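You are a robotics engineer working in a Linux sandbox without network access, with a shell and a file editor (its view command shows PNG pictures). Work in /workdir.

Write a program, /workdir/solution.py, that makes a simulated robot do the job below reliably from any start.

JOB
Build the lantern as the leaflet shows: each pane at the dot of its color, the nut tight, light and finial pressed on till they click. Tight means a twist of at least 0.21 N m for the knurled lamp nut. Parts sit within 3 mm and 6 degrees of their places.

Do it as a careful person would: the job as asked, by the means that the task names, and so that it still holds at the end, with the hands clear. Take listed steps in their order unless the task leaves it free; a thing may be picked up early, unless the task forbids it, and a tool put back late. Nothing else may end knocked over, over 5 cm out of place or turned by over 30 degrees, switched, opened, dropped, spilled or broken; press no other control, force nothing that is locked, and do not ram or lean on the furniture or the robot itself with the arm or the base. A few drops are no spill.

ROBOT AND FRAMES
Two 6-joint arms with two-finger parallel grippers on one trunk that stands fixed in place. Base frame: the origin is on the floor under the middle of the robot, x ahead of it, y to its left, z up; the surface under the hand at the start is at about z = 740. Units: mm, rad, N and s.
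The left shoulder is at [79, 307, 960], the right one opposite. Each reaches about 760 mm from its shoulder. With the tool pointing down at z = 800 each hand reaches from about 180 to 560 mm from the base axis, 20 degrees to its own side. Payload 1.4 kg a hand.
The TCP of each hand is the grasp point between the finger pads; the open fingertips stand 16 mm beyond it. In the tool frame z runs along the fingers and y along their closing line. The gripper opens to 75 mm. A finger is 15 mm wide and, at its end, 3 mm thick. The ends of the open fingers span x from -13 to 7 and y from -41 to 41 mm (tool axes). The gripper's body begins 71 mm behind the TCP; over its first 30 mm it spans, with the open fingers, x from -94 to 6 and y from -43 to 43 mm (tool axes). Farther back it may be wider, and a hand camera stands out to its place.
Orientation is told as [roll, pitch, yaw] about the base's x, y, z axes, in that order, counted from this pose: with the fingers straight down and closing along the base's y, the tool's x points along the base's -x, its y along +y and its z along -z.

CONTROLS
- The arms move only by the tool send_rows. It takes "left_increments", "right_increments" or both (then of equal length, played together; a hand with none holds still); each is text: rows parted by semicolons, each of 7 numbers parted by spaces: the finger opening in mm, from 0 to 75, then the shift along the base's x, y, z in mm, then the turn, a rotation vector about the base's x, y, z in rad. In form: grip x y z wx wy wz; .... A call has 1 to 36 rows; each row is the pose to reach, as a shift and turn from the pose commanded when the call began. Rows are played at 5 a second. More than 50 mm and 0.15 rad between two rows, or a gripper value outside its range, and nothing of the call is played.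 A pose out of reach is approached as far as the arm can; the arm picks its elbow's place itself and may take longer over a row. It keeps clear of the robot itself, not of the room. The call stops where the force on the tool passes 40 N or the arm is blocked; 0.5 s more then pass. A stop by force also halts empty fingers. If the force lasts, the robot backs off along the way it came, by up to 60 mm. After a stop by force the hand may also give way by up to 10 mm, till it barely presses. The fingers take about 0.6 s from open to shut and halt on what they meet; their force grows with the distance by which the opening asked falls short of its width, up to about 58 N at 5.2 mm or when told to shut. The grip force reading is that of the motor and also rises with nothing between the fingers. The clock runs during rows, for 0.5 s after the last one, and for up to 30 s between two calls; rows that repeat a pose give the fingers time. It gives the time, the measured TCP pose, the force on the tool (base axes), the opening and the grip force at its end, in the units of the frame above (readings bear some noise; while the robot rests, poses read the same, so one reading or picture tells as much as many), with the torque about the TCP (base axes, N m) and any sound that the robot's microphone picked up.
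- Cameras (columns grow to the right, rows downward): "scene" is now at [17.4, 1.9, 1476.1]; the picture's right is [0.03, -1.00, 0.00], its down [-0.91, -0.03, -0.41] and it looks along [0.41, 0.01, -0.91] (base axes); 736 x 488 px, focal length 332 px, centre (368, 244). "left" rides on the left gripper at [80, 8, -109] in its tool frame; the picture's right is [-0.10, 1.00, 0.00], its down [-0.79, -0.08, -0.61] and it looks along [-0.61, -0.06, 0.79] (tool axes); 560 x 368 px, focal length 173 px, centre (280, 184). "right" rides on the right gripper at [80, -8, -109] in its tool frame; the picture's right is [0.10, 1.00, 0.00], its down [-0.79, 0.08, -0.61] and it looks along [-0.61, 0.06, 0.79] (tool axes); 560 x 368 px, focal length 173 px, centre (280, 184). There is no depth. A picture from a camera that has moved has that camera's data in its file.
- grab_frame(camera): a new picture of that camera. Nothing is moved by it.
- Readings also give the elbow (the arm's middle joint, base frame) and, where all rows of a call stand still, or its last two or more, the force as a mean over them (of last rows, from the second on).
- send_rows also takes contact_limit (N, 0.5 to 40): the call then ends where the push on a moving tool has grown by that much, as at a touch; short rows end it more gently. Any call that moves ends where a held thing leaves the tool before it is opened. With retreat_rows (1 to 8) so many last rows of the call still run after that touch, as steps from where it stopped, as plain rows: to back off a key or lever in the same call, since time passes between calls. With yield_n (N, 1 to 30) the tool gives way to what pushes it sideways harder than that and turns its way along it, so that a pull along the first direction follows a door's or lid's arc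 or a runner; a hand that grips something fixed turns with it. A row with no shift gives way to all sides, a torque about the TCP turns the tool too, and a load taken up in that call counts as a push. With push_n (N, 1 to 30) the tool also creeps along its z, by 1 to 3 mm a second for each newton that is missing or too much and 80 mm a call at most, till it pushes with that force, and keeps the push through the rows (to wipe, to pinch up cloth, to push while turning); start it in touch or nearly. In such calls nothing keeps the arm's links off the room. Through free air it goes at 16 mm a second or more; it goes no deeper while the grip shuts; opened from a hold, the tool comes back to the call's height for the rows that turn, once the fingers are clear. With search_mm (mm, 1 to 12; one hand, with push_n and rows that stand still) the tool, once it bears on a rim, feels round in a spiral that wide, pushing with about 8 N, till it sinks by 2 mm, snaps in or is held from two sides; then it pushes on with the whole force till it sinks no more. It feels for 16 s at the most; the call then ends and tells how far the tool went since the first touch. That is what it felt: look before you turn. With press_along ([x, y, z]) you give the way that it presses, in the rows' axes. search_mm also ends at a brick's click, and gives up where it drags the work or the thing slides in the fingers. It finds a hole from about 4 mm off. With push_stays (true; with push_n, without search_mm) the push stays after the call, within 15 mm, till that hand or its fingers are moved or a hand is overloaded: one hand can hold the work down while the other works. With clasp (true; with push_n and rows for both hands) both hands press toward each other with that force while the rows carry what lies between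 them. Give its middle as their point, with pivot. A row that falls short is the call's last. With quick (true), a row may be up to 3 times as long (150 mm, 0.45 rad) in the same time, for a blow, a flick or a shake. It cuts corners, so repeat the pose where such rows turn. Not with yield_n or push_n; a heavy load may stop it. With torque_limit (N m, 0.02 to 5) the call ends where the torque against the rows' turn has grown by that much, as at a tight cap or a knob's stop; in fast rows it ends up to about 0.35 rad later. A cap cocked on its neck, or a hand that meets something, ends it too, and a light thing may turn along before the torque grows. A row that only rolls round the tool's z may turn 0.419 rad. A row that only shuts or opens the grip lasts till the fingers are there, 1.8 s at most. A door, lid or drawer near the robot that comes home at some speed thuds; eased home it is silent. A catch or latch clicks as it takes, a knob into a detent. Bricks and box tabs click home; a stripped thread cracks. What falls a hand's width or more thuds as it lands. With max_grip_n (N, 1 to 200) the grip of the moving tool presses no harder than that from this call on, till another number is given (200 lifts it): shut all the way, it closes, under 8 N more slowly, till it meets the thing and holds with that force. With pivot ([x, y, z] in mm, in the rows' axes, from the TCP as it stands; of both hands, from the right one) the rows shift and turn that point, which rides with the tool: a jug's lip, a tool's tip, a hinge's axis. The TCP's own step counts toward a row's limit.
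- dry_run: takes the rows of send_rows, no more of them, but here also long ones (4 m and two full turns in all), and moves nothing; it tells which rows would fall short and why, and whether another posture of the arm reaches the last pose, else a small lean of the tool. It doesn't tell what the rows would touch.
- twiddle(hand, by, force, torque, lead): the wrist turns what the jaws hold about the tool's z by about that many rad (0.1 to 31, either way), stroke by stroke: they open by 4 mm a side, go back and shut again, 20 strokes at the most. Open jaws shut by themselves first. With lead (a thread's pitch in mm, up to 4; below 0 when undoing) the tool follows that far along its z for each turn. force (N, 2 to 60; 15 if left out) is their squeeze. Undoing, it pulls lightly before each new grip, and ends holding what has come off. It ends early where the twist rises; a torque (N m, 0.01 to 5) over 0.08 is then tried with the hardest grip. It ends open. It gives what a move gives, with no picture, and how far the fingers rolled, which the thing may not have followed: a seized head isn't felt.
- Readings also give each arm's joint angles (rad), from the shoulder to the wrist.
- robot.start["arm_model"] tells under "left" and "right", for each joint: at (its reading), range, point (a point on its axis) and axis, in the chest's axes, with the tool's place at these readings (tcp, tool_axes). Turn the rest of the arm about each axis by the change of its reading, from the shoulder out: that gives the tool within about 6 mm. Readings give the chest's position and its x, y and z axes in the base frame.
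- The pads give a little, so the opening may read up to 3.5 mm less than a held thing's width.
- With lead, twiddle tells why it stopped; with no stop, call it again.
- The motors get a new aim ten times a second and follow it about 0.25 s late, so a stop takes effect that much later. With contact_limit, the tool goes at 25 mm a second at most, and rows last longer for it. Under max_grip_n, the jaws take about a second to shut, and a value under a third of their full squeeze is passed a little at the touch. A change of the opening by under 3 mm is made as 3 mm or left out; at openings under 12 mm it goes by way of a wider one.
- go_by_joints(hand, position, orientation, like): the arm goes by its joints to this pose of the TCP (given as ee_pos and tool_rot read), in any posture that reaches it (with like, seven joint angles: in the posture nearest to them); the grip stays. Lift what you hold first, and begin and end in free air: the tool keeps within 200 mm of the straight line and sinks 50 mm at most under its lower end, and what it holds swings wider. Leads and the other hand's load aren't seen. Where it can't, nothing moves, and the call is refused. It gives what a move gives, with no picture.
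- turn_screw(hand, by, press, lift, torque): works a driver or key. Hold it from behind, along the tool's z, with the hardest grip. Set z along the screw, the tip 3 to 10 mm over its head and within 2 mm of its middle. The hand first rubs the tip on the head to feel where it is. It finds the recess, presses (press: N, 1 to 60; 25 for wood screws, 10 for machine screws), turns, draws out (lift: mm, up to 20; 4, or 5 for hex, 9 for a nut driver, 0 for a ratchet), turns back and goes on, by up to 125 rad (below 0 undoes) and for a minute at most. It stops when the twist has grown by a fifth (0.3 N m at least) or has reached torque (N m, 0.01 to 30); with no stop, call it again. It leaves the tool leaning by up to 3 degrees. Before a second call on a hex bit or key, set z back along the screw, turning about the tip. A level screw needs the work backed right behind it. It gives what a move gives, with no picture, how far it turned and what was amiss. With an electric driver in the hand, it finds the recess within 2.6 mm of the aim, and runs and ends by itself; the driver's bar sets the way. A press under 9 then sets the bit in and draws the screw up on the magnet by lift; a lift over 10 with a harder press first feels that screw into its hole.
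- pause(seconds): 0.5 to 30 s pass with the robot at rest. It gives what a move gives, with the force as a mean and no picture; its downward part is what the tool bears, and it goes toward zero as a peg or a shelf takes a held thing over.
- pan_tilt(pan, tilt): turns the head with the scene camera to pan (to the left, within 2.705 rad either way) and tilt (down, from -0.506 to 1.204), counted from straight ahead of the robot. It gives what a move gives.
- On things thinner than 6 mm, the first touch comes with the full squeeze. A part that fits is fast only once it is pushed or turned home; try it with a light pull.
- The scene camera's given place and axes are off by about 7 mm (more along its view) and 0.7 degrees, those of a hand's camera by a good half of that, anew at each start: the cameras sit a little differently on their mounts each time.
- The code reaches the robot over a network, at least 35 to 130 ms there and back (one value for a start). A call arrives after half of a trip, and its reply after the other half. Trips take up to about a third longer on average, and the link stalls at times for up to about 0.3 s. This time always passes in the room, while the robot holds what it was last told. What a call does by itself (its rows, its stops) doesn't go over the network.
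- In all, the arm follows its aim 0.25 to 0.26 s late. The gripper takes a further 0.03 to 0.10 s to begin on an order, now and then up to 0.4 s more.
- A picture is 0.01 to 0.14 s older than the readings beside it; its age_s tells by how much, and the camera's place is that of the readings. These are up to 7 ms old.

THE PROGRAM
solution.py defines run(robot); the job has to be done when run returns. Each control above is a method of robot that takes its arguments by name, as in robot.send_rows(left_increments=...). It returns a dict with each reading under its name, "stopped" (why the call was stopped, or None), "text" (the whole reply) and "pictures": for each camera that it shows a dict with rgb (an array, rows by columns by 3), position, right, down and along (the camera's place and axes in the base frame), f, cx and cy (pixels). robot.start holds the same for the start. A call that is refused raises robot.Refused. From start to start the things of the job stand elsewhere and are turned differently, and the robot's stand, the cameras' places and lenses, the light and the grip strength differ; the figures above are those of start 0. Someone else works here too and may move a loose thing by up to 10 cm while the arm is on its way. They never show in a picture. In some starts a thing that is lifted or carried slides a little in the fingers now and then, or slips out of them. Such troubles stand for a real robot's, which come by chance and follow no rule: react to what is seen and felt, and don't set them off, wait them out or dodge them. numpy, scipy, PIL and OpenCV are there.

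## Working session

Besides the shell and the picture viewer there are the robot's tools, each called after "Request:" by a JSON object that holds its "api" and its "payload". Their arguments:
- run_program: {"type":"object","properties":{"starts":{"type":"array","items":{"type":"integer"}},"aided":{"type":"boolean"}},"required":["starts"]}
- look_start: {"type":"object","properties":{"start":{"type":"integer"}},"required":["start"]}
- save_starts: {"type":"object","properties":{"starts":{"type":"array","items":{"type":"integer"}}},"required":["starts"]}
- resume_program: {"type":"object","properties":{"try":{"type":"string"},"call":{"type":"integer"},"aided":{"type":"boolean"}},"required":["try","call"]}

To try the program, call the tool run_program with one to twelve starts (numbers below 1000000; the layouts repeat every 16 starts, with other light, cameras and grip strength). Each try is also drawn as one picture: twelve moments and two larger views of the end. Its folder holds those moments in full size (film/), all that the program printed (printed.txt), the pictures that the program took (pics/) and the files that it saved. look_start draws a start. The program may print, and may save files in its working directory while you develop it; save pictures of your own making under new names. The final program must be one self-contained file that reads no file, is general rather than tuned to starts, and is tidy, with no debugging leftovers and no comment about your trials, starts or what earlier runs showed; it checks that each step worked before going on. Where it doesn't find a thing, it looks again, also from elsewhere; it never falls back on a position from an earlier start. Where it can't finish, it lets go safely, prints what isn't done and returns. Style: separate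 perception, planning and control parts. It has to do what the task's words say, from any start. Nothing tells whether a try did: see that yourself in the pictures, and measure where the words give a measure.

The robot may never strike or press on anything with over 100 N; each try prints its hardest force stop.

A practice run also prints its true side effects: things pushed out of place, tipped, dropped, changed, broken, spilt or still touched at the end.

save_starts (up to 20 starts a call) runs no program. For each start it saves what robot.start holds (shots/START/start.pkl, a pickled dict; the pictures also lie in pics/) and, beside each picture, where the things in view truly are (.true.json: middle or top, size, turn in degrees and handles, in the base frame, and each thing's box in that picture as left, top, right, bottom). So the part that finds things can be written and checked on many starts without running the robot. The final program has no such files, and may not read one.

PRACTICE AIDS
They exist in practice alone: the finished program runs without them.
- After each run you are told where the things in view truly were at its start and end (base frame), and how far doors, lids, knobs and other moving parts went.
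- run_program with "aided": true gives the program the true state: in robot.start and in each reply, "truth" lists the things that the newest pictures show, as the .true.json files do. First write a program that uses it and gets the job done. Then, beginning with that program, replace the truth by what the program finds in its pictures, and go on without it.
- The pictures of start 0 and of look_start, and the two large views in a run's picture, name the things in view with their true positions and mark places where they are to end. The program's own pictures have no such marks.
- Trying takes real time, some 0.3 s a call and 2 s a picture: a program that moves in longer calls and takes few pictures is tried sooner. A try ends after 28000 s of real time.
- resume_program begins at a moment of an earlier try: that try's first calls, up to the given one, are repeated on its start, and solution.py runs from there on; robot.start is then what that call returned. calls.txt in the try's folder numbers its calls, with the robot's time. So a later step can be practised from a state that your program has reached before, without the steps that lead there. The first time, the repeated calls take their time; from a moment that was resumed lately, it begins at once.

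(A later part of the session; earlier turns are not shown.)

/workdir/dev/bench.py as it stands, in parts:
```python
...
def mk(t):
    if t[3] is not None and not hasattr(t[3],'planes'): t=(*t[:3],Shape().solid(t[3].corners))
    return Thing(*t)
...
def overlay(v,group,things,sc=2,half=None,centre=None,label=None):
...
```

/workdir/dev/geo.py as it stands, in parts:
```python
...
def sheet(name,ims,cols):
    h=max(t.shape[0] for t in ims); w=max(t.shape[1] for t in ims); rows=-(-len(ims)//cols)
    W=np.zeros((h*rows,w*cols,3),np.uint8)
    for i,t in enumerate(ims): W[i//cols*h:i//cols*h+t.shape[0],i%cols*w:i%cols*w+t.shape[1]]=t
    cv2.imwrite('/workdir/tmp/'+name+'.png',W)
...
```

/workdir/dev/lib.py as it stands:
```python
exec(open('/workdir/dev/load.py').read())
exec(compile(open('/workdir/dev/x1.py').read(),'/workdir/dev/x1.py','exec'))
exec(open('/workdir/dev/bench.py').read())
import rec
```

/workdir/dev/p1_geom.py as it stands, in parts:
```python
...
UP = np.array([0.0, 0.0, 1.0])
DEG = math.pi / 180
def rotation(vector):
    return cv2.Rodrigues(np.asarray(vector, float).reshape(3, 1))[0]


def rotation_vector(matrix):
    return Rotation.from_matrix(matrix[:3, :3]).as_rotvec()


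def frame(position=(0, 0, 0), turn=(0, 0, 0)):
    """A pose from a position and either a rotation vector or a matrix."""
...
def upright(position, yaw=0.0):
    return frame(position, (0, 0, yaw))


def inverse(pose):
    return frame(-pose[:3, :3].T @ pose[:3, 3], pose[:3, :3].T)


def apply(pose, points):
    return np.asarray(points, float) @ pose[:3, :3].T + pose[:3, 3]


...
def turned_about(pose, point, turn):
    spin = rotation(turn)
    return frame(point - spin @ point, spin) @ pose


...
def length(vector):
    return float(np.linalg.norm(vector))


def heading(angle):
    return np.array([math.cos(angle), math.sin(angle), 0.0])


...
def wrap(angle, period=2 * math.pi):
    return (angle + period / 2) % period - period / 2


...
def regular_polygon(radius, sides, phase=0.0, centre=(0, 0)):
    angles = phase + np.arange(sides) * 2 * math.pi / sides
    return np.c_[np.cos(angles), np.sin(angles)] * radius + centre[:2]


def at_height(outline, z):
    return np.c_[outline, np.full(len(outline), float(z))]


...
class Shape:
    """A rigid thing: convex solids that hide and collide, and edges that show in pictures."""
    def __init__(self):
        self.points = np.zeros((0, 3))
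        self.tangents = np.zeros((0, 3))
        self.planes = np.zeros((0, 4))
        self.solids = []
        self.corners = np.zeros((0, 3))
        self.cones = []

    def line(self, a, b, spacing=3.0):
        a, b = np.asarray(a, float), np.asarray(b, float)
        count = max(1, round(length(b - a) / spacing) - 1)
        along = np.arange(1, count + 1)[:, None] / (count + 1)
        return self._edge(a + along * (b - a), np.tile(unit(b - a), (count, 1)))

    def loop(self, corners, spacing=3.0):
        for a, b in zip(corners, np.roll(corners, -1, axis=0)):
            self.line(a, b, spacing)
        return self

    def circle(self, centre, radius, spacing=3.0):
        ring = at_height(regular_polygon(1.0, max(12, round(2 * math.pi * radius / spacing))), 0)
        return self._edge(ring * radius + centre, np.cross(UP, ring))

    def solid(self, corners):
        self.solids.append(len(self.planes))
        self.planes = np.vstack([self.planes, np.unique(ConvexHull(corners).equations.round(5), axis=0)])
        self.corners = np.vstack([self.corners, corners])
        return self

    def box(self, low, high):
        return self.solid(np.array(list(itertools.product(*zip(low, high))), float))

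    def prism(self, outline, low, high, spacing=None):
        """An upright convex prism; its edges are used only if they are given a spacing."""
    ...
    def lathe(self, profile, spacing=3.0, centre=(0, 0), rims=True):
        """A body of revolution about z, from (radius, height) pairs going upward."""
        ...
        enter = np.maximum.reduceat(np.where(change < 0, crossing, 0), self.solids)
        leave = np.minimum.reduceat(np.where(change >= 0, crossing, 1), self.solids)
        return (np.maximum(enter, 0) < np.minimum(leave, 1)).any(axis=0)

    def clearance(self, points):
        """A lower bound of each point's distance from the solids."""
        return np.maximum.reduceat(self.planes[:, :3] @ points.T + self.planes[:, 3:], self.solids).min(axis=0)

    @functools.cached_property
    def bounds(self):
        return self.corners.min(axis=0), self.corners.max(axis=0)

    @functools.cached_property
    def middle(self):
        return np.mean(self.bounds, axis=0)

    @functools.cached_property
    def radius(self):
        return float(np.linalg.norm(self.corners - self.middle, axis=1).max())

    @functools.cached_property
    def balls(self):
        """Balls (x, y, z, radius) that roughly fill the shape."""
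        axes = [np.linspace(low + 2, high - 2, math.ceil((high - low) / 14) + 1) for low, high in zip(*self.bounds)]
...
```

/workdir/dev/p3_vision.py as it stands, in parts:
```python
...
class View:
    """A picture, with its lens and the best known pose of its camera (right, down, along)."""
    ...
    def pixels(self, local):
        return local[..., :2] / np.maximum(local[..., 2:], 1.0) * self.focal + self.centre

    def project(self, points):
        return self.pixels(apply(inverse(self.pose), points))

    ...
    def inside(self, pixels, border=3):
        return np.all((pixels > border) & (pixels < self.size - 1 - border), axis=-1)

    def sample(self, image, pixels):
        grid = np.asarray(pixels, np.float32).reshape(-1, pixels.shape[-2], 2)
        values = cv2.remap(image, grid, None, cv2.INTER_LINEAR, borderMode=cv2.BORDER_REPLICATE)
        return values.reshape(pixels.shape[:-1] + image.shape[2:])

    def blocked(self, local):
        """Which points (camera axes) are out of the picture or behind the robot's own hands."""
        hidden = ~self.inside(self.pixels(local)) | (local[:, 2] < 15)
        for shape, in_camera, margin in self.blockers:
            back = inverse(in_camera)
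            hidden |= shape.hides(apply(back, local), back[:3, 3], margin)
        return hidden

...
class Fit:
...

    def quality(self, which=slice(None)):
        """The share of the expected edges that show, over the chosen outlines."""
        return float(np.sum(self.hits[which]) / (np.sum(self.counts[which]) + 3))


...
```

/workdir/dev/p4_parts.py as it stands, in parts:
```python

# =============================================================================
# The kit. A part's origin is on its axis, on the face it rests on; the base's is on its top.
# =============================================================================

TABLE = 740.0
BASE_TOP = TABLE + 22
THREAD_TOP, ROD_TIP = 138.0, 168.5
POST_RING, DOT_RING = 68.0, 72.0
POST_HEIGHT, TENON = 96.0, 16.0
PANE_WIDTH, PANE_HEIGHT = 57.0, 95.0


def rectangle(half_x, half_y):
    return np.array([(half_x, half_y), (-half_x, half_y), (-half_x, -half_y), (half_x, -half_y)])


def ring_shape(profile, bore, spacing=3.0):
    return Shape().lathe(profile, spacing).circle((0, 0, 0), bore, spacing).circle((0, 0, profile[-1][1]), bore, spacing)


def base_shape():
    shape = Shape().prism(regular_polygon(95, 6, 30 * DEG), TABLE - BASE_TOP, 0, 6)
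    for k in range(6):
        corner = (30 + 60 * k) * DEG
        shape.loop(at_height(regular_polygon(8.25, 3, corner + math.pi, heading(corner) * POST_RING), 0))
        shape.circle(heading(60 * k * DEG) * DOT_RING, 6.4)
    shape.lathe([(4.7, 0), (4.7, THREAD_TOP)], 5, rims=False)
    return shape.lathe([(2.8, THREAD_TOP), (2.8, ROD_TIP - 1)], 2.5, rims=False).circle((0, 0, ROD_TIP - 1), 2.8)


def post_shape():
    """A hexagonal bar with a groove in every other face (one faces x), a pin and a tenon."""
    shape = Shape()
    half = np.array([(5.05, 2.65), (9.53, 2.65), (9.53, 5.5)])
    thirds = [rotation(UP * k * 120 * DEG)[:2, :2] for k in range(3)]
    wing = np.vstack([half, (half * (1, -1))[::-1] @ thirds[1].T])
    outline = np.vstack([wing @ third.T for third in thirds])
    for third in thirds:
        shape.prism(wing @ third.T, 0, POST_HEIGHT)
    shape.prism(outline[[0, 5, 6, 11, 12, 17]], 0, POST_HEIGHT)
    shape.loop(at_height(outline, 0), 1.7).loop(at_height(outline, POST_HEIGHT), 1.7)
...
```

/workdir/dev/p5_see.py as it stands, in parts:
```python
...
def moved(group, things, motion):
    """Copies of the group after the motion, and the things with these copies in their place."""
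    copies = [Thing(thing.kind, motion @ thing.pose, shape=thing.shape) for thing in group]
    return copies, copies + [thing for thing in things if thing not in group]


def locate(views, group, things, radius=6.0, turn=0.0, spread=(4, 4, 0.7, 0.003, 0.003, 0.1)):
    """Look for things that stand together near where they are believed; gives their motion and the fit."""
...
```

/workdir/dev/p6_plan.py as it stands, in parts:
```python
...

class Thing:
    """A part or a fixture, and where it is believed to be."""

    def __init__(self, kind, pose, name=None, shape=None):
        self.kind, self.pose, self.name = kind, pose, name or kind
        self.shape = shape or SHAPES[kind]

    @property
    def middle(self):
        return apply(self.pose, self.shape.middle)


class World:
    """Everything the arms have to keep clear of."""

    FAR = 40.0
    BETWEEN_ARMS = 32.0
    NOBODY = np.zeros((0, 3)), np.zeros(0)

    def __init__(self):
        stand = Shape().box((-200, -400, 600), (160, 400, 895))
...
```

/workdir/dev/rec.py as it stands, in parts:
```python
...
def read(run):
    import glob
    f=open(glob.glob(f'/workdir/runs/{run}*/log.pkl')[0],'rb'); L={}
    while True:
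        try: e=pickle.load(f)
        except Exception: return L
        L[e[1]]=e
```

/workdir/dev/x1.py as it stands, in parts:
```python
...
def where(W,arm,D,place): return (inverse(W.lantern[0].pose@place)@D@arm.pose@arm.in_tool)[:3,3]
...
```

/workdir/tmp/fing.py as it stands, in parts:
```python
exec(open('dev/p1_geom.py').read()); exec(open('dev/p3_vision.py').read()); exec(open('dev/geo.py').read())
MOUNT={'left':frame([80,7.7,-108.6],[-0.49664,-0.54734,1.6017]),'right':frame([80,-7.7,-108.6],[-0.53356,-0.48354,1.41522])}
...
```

```bash
cd /workdir; python - <<'E'
p='dev/p1_geom.py'; s=open(p).read()
s=s.replace('''        self.solids = []
        self.corners = np.zeros((0, 3))
''','''        self.solids = []
        self.hulls = []
''')
s=s.replace("        self.corners = np.vstack([self.corners, corners])\n","        self.hulls.append(corners)\n")
s=s.replace('''    @functools.cached_property
    def bounds(self):''','''    @functools.cached_property
    def corners(self):
        return np.vstack(self.hulls)

    @functools.cached_property
    def bounds(self):''')
s=s.replace('''    @functools.cached_property
    def balls(self):''','''    @functools.cached_property
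    def inner(self):
        """Some points well inside the shape."""
        points = np.random.default_rng(0).uniform(*self.bounds, (1500, 3))
        return points[self.clearance(points) < -1][:36]

    @functools.cached_property
    def balls(self):''')
open(p,'w').write(s)
p='dev/bench.py'; s=open(p).read()
s=s.replace("not hasattr(t[3],'planes')","not hasattr(t[3],'hulls')")
open(p,'w').write(s)

open('dev/p4_parts.py','w').write('''

# =============================================================================
# The kit. A part's origin is on its axis, on the face it rests on; the base's is on its top.
# =============================================================================

TABLE = 740.0
BASE_TOP = TABLE + 24
THREAD_TOP, ROD_TIP = 139.0, 167.5
POST_RING, DOT_RING = 68.0, 72.0
POST_HEIGHT, TENON, PIN = 96.0, 16.0, 8.5
PANE_WIDTH, PANE_HEIGHT = 57.0, 95.0


def rectangle(half_x, half_y):
    return np.array([(half_x, half_y), (-half_x, half_y), (-half_x, -half_y), (half_x, -half_y)])


def ring_shape(profile, bore, spacing=3.0):
    shape = Shape().lathe(profile, spacing)
    return shape.circle((0, 0, 0), bore, spacing).circle((0, 0, profile[-1][1]), bore, spacing)


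def base_shape():
    shape = Shape().prism(regular_polygon(95, 6, 30 * DEG), -22, 0, 6)
    for k in range(6):
        corner = (30 + 60 * k) * DEG
        shape.loop(at_height(regular_polygon(8.25, 3, corner + math.pi, heading(corner) * POST_RING), 0))
        shape.circle(heading(60 * k * DEG) * DOT_RING, 6.4)
    shape.lathe([(4.7, 0), (4.7, THREAD_TOP - 1)], 5, rims=False)
    return shape.lathe([(2.8, THREAD_TOP - 1), (2.8, ROD_TIP)], 2.5, rims=False).circle((0, 0, ROD_TIP), 2.8)


def post_shape():
    """A hexagonal bar with a groove in every other face (one faces x), a pin and a tenon."""
    shape = Shape()
    half = np.array([(5.05, 2.65), (9.53, 2.65), (9.53, 5.5)])
    thirds = [rotation(UP * k * 120 * DEG)[:2, :2] for k in range(3)]
    wing = np.vstack([half, (half * (1, -1))[::-1] @ thirds[1].T])
    outline = np.vstack([wing @ third.T for third in thirds])
    for third in thirds:
        shape.prism(wing @ third.T, 0, POST_HEIGHT)
    shape.prism(outline[[0, 5, 6, 11, 12, 17]], 0, POST_HEIGHT)
    shape.loop(at_height(outline, 0), 1.7).loop(at_height(outline, POST_HEIGHT), 1.7)
    for k, corner in enumerate(outline):
        if k % 6 not in (0, 5):
            shape.line((*corner, 0), (*corner, POST_HEIGHT), 7)
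    shape.lathe([(3, POST_HEIGHT), (3, POST_HEIGHT + 2.5), (1, POST_HEIGHT + PIN)], 1.7, rims=False)
    shape.prism(regular_polygon(8.4, 3, math.pi), 3 - TENON, 0, 1.7)
    tip = at_height(regular_polygon(6.0, 3, math.pi), -TENON)
    return shape.loop(tip, 1.7).solid(np.vstack([tip, at_height(regular_polygon(8.4, 3, math.pi), 3 - TENON)]))


def roof_shape():
    shape = Shape().prism(regular_polygon(88, 6), 0, 7.5, 6).lathe([(22, 7.5), (22, 22)])
    for centre in regular_polygon(POST_RING, 6):
        shape.circle((*centre, 0), 3.8).circle((*centre, 7.5), 3.8)
    return shape.circle((0, 0, 0), 5.2).circle((0, 0, 22), 5.2)


def finial_shape():
    shape = Shape().lathe([(8, 0), (8, 9), (5, 12.3), (9, 17.8), (9, 22.4), (1.8, 30.3)], 1.5, rims=False)
    return shape.circle((0, 0, 0), 8, 1.5).circle((0, 0, 9), 8, 1.5).circle((0, 0, 0), 3.0, 1.5)


def leaflet_shape(half=230.0, depth=77.0, height=266.0):
    """A card folded like a tent; its face looks toward -x."""
    face = np.array([(-depth, -half, 0), (-depth, half, 0), (0, half, height), (0, -half, height)])
    return Shape().loop(face, 12).solid(np.vstack([face, face[:2] * (-1, 1, 1)]))


SHAPES = {
    "base": base_shape(),
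    "light": ring_shape([(24.7, 0), (24.7, 15), (13.8, 15), (13.8, 21.7)], 5.1),
    "tube": ring_shape([(19, 0), (19, 60)], 15.5),
    "post": post_shape(),
    "pane": Shape().prism(rectangle(PANE_WIDTH / 2, 2), 0, PANE_HEIGHT, 3),
    "roof": roof_shape(),
    "cap": ring_shape([(20, 0), (20, 5), (15.1, 9.8)], 5.1),
    "nut": ring_shape([(13.9, 0), (13.9, 10.8)], 5.1, 2.0),
    "bead": ring_shape([(9.3, 0), (12, 2.8), (12, 14.8), (9.2, 18)], 3.1, 2.0),
    "finial": finial_shape(),
    "post rack": Shape().prism(rectangle(69, 44), 0, 24, 5),
    "pane rack": Shape().prism(rectangle(39.6, 104.6), 0, 24, 5),
    "leaflet": leaflet_shape(),
    "stand": Shape().box((-200, -400, 600), (160, 400, 895)),
}

# What stands in the racks, and where.
RACKS = {
    "post rack": ("post", [upright((x, y, 23.3), 120 * DEG) for x in (-48, 0, 48) for y in (-24, 24)]),
    "pane rack": ("pane", [upright((0, y, 6)) for y in np.linspace(-85, 85, 6)]),
}


def lying(height, lift=0.0):
    """A part on its side, its own z along x and its own x downward."""
    return frame((0, 0, height), (0, math.pi / 2 - lift, 0))


# For each kind its colour, and the ways it rests on the table: a pose, and the turn after which that looks the same.
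LOOKS = {
    "base": ("warm", [(frame(UP * (BASE_TOP - TABLE)), 60)]),
    "roof": ("warm", [(np.eye(4), 60)]),
    "post rack": ("warm", [(np.eye(4), 360)]),
    "pane rack": ("warm", [(np.eye(4), 180)]),
    "leaflet": ("card", [(np.eye(4), 360)]),
    "light": ("pale", [(np.eye(4), 0)]),
    "tube": ("pale", [(np.eye(4), 0), (lying(19), 180)]),
    "cap": ("warm", [(np.eye(4), 0)]),
    "nut": ("warm", [(np.eye(4), 0)]),
    "bead": ("teal", [(np.eye(4), 0), (lying(12), 180)]),
    "finial": ("warm", [(lying(8, 3 * DEG), 360), (np.eye(4), 0)]),
    "post": ("warm", [(lying(9.5), 360), (lying(9.5) @ upright((0, 0, 0), math.pi), 360)]),
    "pane": ("bright", [(lying(2) @ upright((0, 0, 0), math.pi / 2), 180)]),
}

# Width and height of the grip, the tilt the tool likes best, squeeze (N), turns that map the part on itself.
Handling = collections.namedtuple("Handling", "width height tilt squeeze turns")
HANDLING = {
    "light": Handling(49.0, 16.0, 55, 58, 24),
    "tube": Handling(38.0, 50.0, 60, 15, 24),
    "post": Handling(19.0, 68.0, 35, 58, 3),
    "pane": Handling(4.0, 76.0, 35, 58, 2),
    "roof": Handling(44.0, 17.5, 30, 58, 6),
    "cap": Handling(40.0, 8.8, 20, 58, 24),
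    "nut": Handling(27.5, 11.0, 20, 58, 24),
    "bead": Handling(24.0, 12.5, 20, 58, 24),
    "finial": Handling(18.0, 18.0, 55, 58, 24),
}


class Thing:
    """A part or a fixture, where it is believed to be, and the fixture it stands in."""

    def __init__(self, kind, pose, carrier=None, shape=None):
        self.kind, self.pose, self.carrier = kind, pose, carrier
        self.shape = shape or SHAPES[kind]
        self.name = kind

    @property
    def middle(self):
        return apply(self.pose, self.shape.middle)


def as_delivered(kind):
    """A thing of this kind, with what stands in it."""
    thing = Thing(kind, np.eye(4))
    content, poses = RACKS.get(kind, (None, []))
    return [thing] + [Thing(content, pose, thing) for pose in poses]
''')
p='dev/p6_plan.py'; s=open(p).read()
a=s.index("class Thing:"); b=s.index("class World:")
s=s[:a]+s[b:]
open(p,'w').write(s)

open('dev/p5b_find.py','w').write('''

# =============================================================================
# Perception, part 3: finding things anywhere on the table.
# =============================================================================

def table_grid(spacing, low=(170, -560), high=(700, 520)):
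    return np.array([(x, y, TABLE) for x in np.arange(low[0], high[0], spacing)
                     for y in np.arange(low[1], high[1], spacing)])


def ramp(values, low, high):
    return np.clip((values - low) / (high - low), 0, 1)


def tints(view):
    """Redness, blueness and brightness of each pixel, as log ratios to the bare table's."""
    logs = np.log(cv2.GaussianBlur(view.rgb, (0, 0), 0.7) + 8)
    features = np.dstack([logs[..., 0] - logs[..., 1], logs[..., 2] - logs[..., 1], logs[..., 1]])
    local = apply(inverse(view.pose), table_grid(12, (200, -420), (620, 420)))
    local = local[~view.blocked(local)]
    if len(local) < 20:
        return features * 0
    samples = view.sample(features, view.pixels(local))
    alike = np.linalg.norm((samples - np.median(samples, axis=0)) * (1, 1, 0.2), axis=1)
    return features - np.median(samples[alike <= np.median(alike)], axis=0)


def colour_maps(view):
    """For each class of colour, how far (0 to 1) each pixel belongs to it."""
    red, blue, bright = np.moveaxis(tints(view), -1, 0)
    vivid = np.hypot(red, blue)
    grey = ramp(red + blue, 0.06, 0.16) * ramp(-np.abs(red - blue), -0.25, -0.15) * ramp(bright, -1.0, -0.6)
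    around = cv2.medianBlur((128 + 80 * bright).clip(0, 255).astype(np.uint8), 51) / 80 - 1.6
    return {"warm": ramp(red - 0.5 * blue, 0.2, 0.38),
            "teal": ramp(-red, 0.25, 0.6) * ramp(blue, -0.12, 0.05),
            "pale": np.maximum(grey * 0.8, ramp(bright - around, 0.1, 0.25) * ramp(-vivid, -0.35, -0.25)),
            "card": ramp(red + 0.3 * blue, 0.03, 0.1) * ramp(bright, -0.8, -0.5),
            "bright": ramp(vivid, 0.2, 0.35),
            "bare": ramp(-vivid, -0.12, -0.08) * ramp(bright, -0.8, -0.6) * ramp(around - bright, -0.2, -0.12)}


def silhouettes(view, things):
    """A mask of the pixels that these things cover."""
    mask = np.zeros(view.rgb.shape[:2], np.uint8)
    back = inverse(view.pose)
    for shape, in_camera in [(thing.shape, back @ thing.pose) for thing in things] + [b[:2] for b in view.blockers]:
        for hull in shape.hulls:
            local = apply(in_camera, hull)
            if local[:, 2].max() > 10:
                cv2.fillConvexPoly(mask, cv2.convexHull(view.pixels(local).clip(-3e4, 3e4).astype(np.int32)), 1)
    return cv2.dilate(mask, np.ones((5, 5), np.uint8)) > 0


Find = collections.namedtuple("Find", "score pose")


def proposals(view, colour, unknown, group, rest, period, count):
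    """The places and turns on the table at which the group would cover most pixels of its colour."""
    radius = group[0].shape.radius
    inner = np.vstack([apply(inverse(group[0].pose) @ thing.pose, thing.shape.inner[:36 if thing is group[0] else 6])
                       for thing in group])
    spots = table_grid(np.clip(radius / 5, 4, 14), high=(800 if radius > 200 else 700, 520))
    spots = spots[view.inside(view.project(spots), -20) & (apply(inverse(view.pose), spots)[:, 2] > 30)]
    if not len(spots):
        return []
    layers = np.dstack([colour * ~unknown, ~unknown]).astype(np.float32)
    layers[[0, -1]] = layers[:, [0, -1]] = 0
    yaws = np.arange(0, max(period, 1), 30 if radius < 30 else 15) * DEG
    covers = []
    for yaw in yaws:
        found = view.sample(layers, view.project(spots[:, None] + apply(upright((0, 0, 0), yaw) @ rest, inner))).mean(axis=1)
        covers.append(found[:, 0] / (0.7 * found[:, 1] + 0.3))
    covers, chosen = np.array(covers), []
    for _ in range(count):
        turn, spot = np.unravel_index(covers.argmax(), covers.shape)
        if covers[turn, spot] < 0.35:
            break
        chosen.append(Find(covers[turn, spot], upright(spots[spot], yaws[turn]) @ rest))
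        alike = np.abs(wrap(yaws - yaws[turn], max(period, 1) * DEG)) < (20 if radius > 30 else 40) * DEG
        middles = spots + (upright((0, 0, 0), yaws[turn]) @ rest @ np.r_[group[0].shape.middle, 1])[:3]
        covers[np.ix_(alike, np.linalg.norm(middles - middles[spot], axis=1) < min(radius, 35))] = 0
    return chosen


def search(view, colours, group, things, rests, count=8):
    """Where on the table the view shows the group, best first; things are those already known."""
    kind, radius = group[0].kind, group[0].shape.radius
    colour, unknown, finds = colours[LOOKS[kind][0]], silhouettes(view, things), []
    for rest, period in rests:
        for cover, pose in proposals(view, colour, unknown, group, rest, period, count):
            copies, about = moved(group, things, pose @ inverse(group[0].pose))
            motion, fit = locate([view], copies, about, np.clip(radius / 3, 8, 26),
                                 (period > 0) * (18 if radius < 30 else 10) * DEG, (4, 4, 3, 0.01, 0.01, 0.1))
            finds.append(Find(fit.quality(prior=12) * math.sqrt(cover), levelled(motion, pose) @ pose))
    return sorted(finds, key=lambda find: -find.score)


def levelled(motion, pose):
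    """The part of a motion of something at pose that keeps it on the table."""
    end = (motion @ pose)[:3, 3]
    return turned_about(frame((*(end - pose[:3, 3])[:2], 0)), end, UP * rotation_vector(motion)[2])
''')
p='dev/p3_vision.py'; s=open(p).read()
s=s.replace("def quality(self, which=slice(None)):","def quality(self, which=slice(None), prior=3):").replace("np.sum(self.counts[which]) + 3)","np.sum(self.counts[which]) + prior)")
open(p,'w').write(s)
p='dev/load.py'; s=open(p).read()
p='dev/x1.py'; s=open(p).read()
s=s.replace("BASE,","SHAPES['base'],")
open(p,'w').write(s)
E
cat > tmp/d1.py <<'E'
import sys; sys.path.insert(0,'/workdir/dev')
from lib import *
ims=[]
for s in map(int,sys.argv[1:]):
    d=pickle.load(open(f'shots/{s}/start.pkl','rb')); v=View(d['pictures']['scene']); t0=time.process_time()
    col=colour_maps(v); things=[Thing('stand',np.eye(4))]; out=[]
    for kind in ('base','roof','pane rack','post rack','leaflet','light','tube','bead','cap','nut','finial'):
        g=as_delivered(kind); t1=time.process_time(); F=search(v,col,g,things,LOOKS[kind][1][:1])
        if not F: out.append(kind+' none'); continue
        nxt=[f.score for f in F if length((f.pose-F[0].pose)[:3,3])>25]
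        out.append('%s %.2f/%.2f (%.1fs)'%(kind,F[0].score,max(nxt or [0]),time.process_time()-t1))
        if F[0].score>0.2:
            for t in g: t.pose=F[0].pose@t.pose
            things+=g
    print(s,'; '.join(out))
    ims.append(overlay(v,things[1:],things,2)[100:820,240:1320])
sheet('m',[cv2.resize(i,None,fx=.7,fy=.7,interpolation=cv2.INTER_AREA) for i in ims],2)
E
python tmp/d1.py 3 9 14 5
```

```text
Traceback (most recent call last):
  File "/workdir/tmp/d1.py", line 8, in <module>
    g=as_delivered(kind); t1=time.process_time(); F=search(v,col,g,things,LOOKS[kind][1][:1])
                                                    ~~~~~~^^^^^^^^^^^^^^^^^^^^^^^^^^^^^^^^^^^
  File "/workdir/dev/p5b_find.py", line 91, in search
    for cover, pose in proposals(view, colour, unknown, group, rest, period, count):
                       ~~~~~~~~~^^^^^^^^^^^^^^^^^^^^^^^^^^^^^^^^^^^^^^^^^^^^^^^^^^^
  File "/workdir/dev/p5b_find.py", line 72, in proposals
    found = view.sample(layers, view.project(spots[:, None] + apply(upright((0, 0, 0), yaw) @ rest, inner))).mean(axis=1)
            ~~~~~~~~~~~^^^^^^^^^^^^^^^^^^^^^^^^^^^^^^^^^^^^^^^^^^^^^^^^^^^^^^^^^^^^^^^^^^^^^^^^^^^^^^^^^^^^^
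  File "/workdir/dev/p3_vision.py", line 45, in sample
    values = cv2.remap(image, grid, None, cv2.INTER_LINEAR, borderMode=cv2.BORDER_REPLICATE)
cv2.error: OpenCV(4.12.0) /io/opencv/modules/imgproc/src/imgwarp.cpp:1713: error: (-215:Assertion failed) dst.cols < SHRT_MAX && dst.rows < SHRT_MAX && src.cols < SHRT_MAX && src.rows < SHRT_MAX in function 'remap'
```

View /workdir/tmp/m.png

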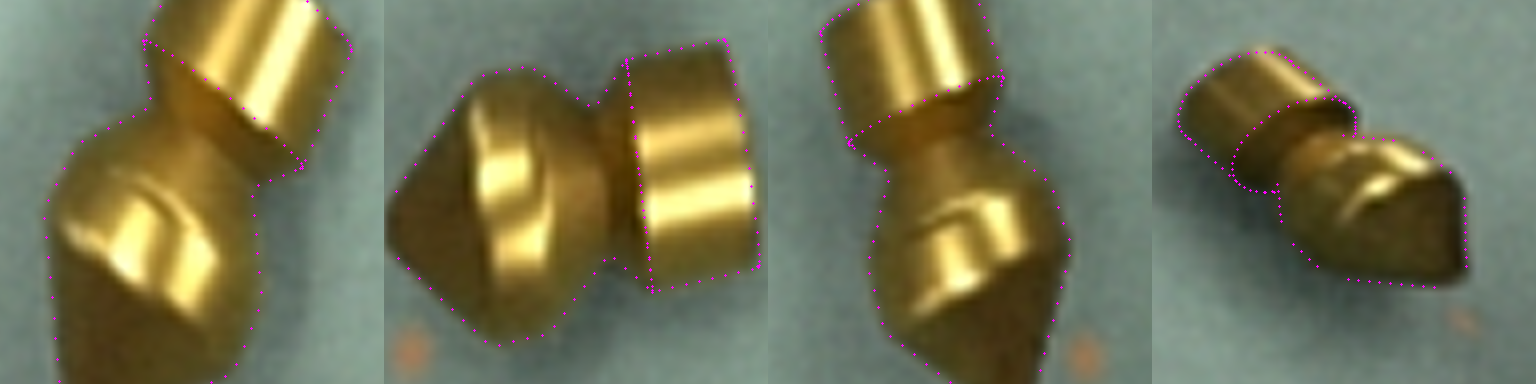

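```bash
cd /workdir; ls; ls dev tmp | head -150; wc -l dev/*.py
```

```text
dev
old
pics
runs
shots
solution.py
start0
tmp
dev:
__pycache__
bench.py
geo.py
kin.py
lib.py
load.py
mont.py
p1_geom.py
p2_arm.py
p3_vision.py
p4_parts.py
p5_see.py
p5b_find.py
p6_plan.py
p7_control.py
p8_skills.py
rec.py
rig.py
tr.sh
x1.py

tmp:
a.png
a1.py
a2.py
a3.py
a4.py
an1.py
b.png
b1.py
b2.py
c.png
c1.py
c4.py
cal1.pkl
cal1.py
cal2.pkl
cal2.py
cal3.pkl
cal3.py
d1.py
dims.py
dims2.py
dims3.py
fing.py
fr.pkl
fr.py
fr2.py
k1.py
k2.py
k3.py
k4.py
leaf.png
m.png
m0.png
m1.png
m2.png
m3.png
ov.py
post.pkl
post.py
post2.py
s1.py
t1.py
t2.py
table.png
ws.py
   32 dev/bench.py
   67 dev/geo.py
   41 dev/kin.py
    4 dev/lib.py
    5 dev/load.py
   19 dev/mont.py
  244 dev/p1_geom.py
  195 dev/p2_arm.py
  187 dev/p3_vision.py
  150 dev/p4_parts.py
  112 dev/p5_see.py
  102 dev/p5b_find.py
  193 dev/p6_plan.py
  178 dev/p7_control.py
  123 dev/p8_skills.py
   28 dev/rec.py
   57 dev/rig.py
  123 dev/x1.py
 1860 total
```

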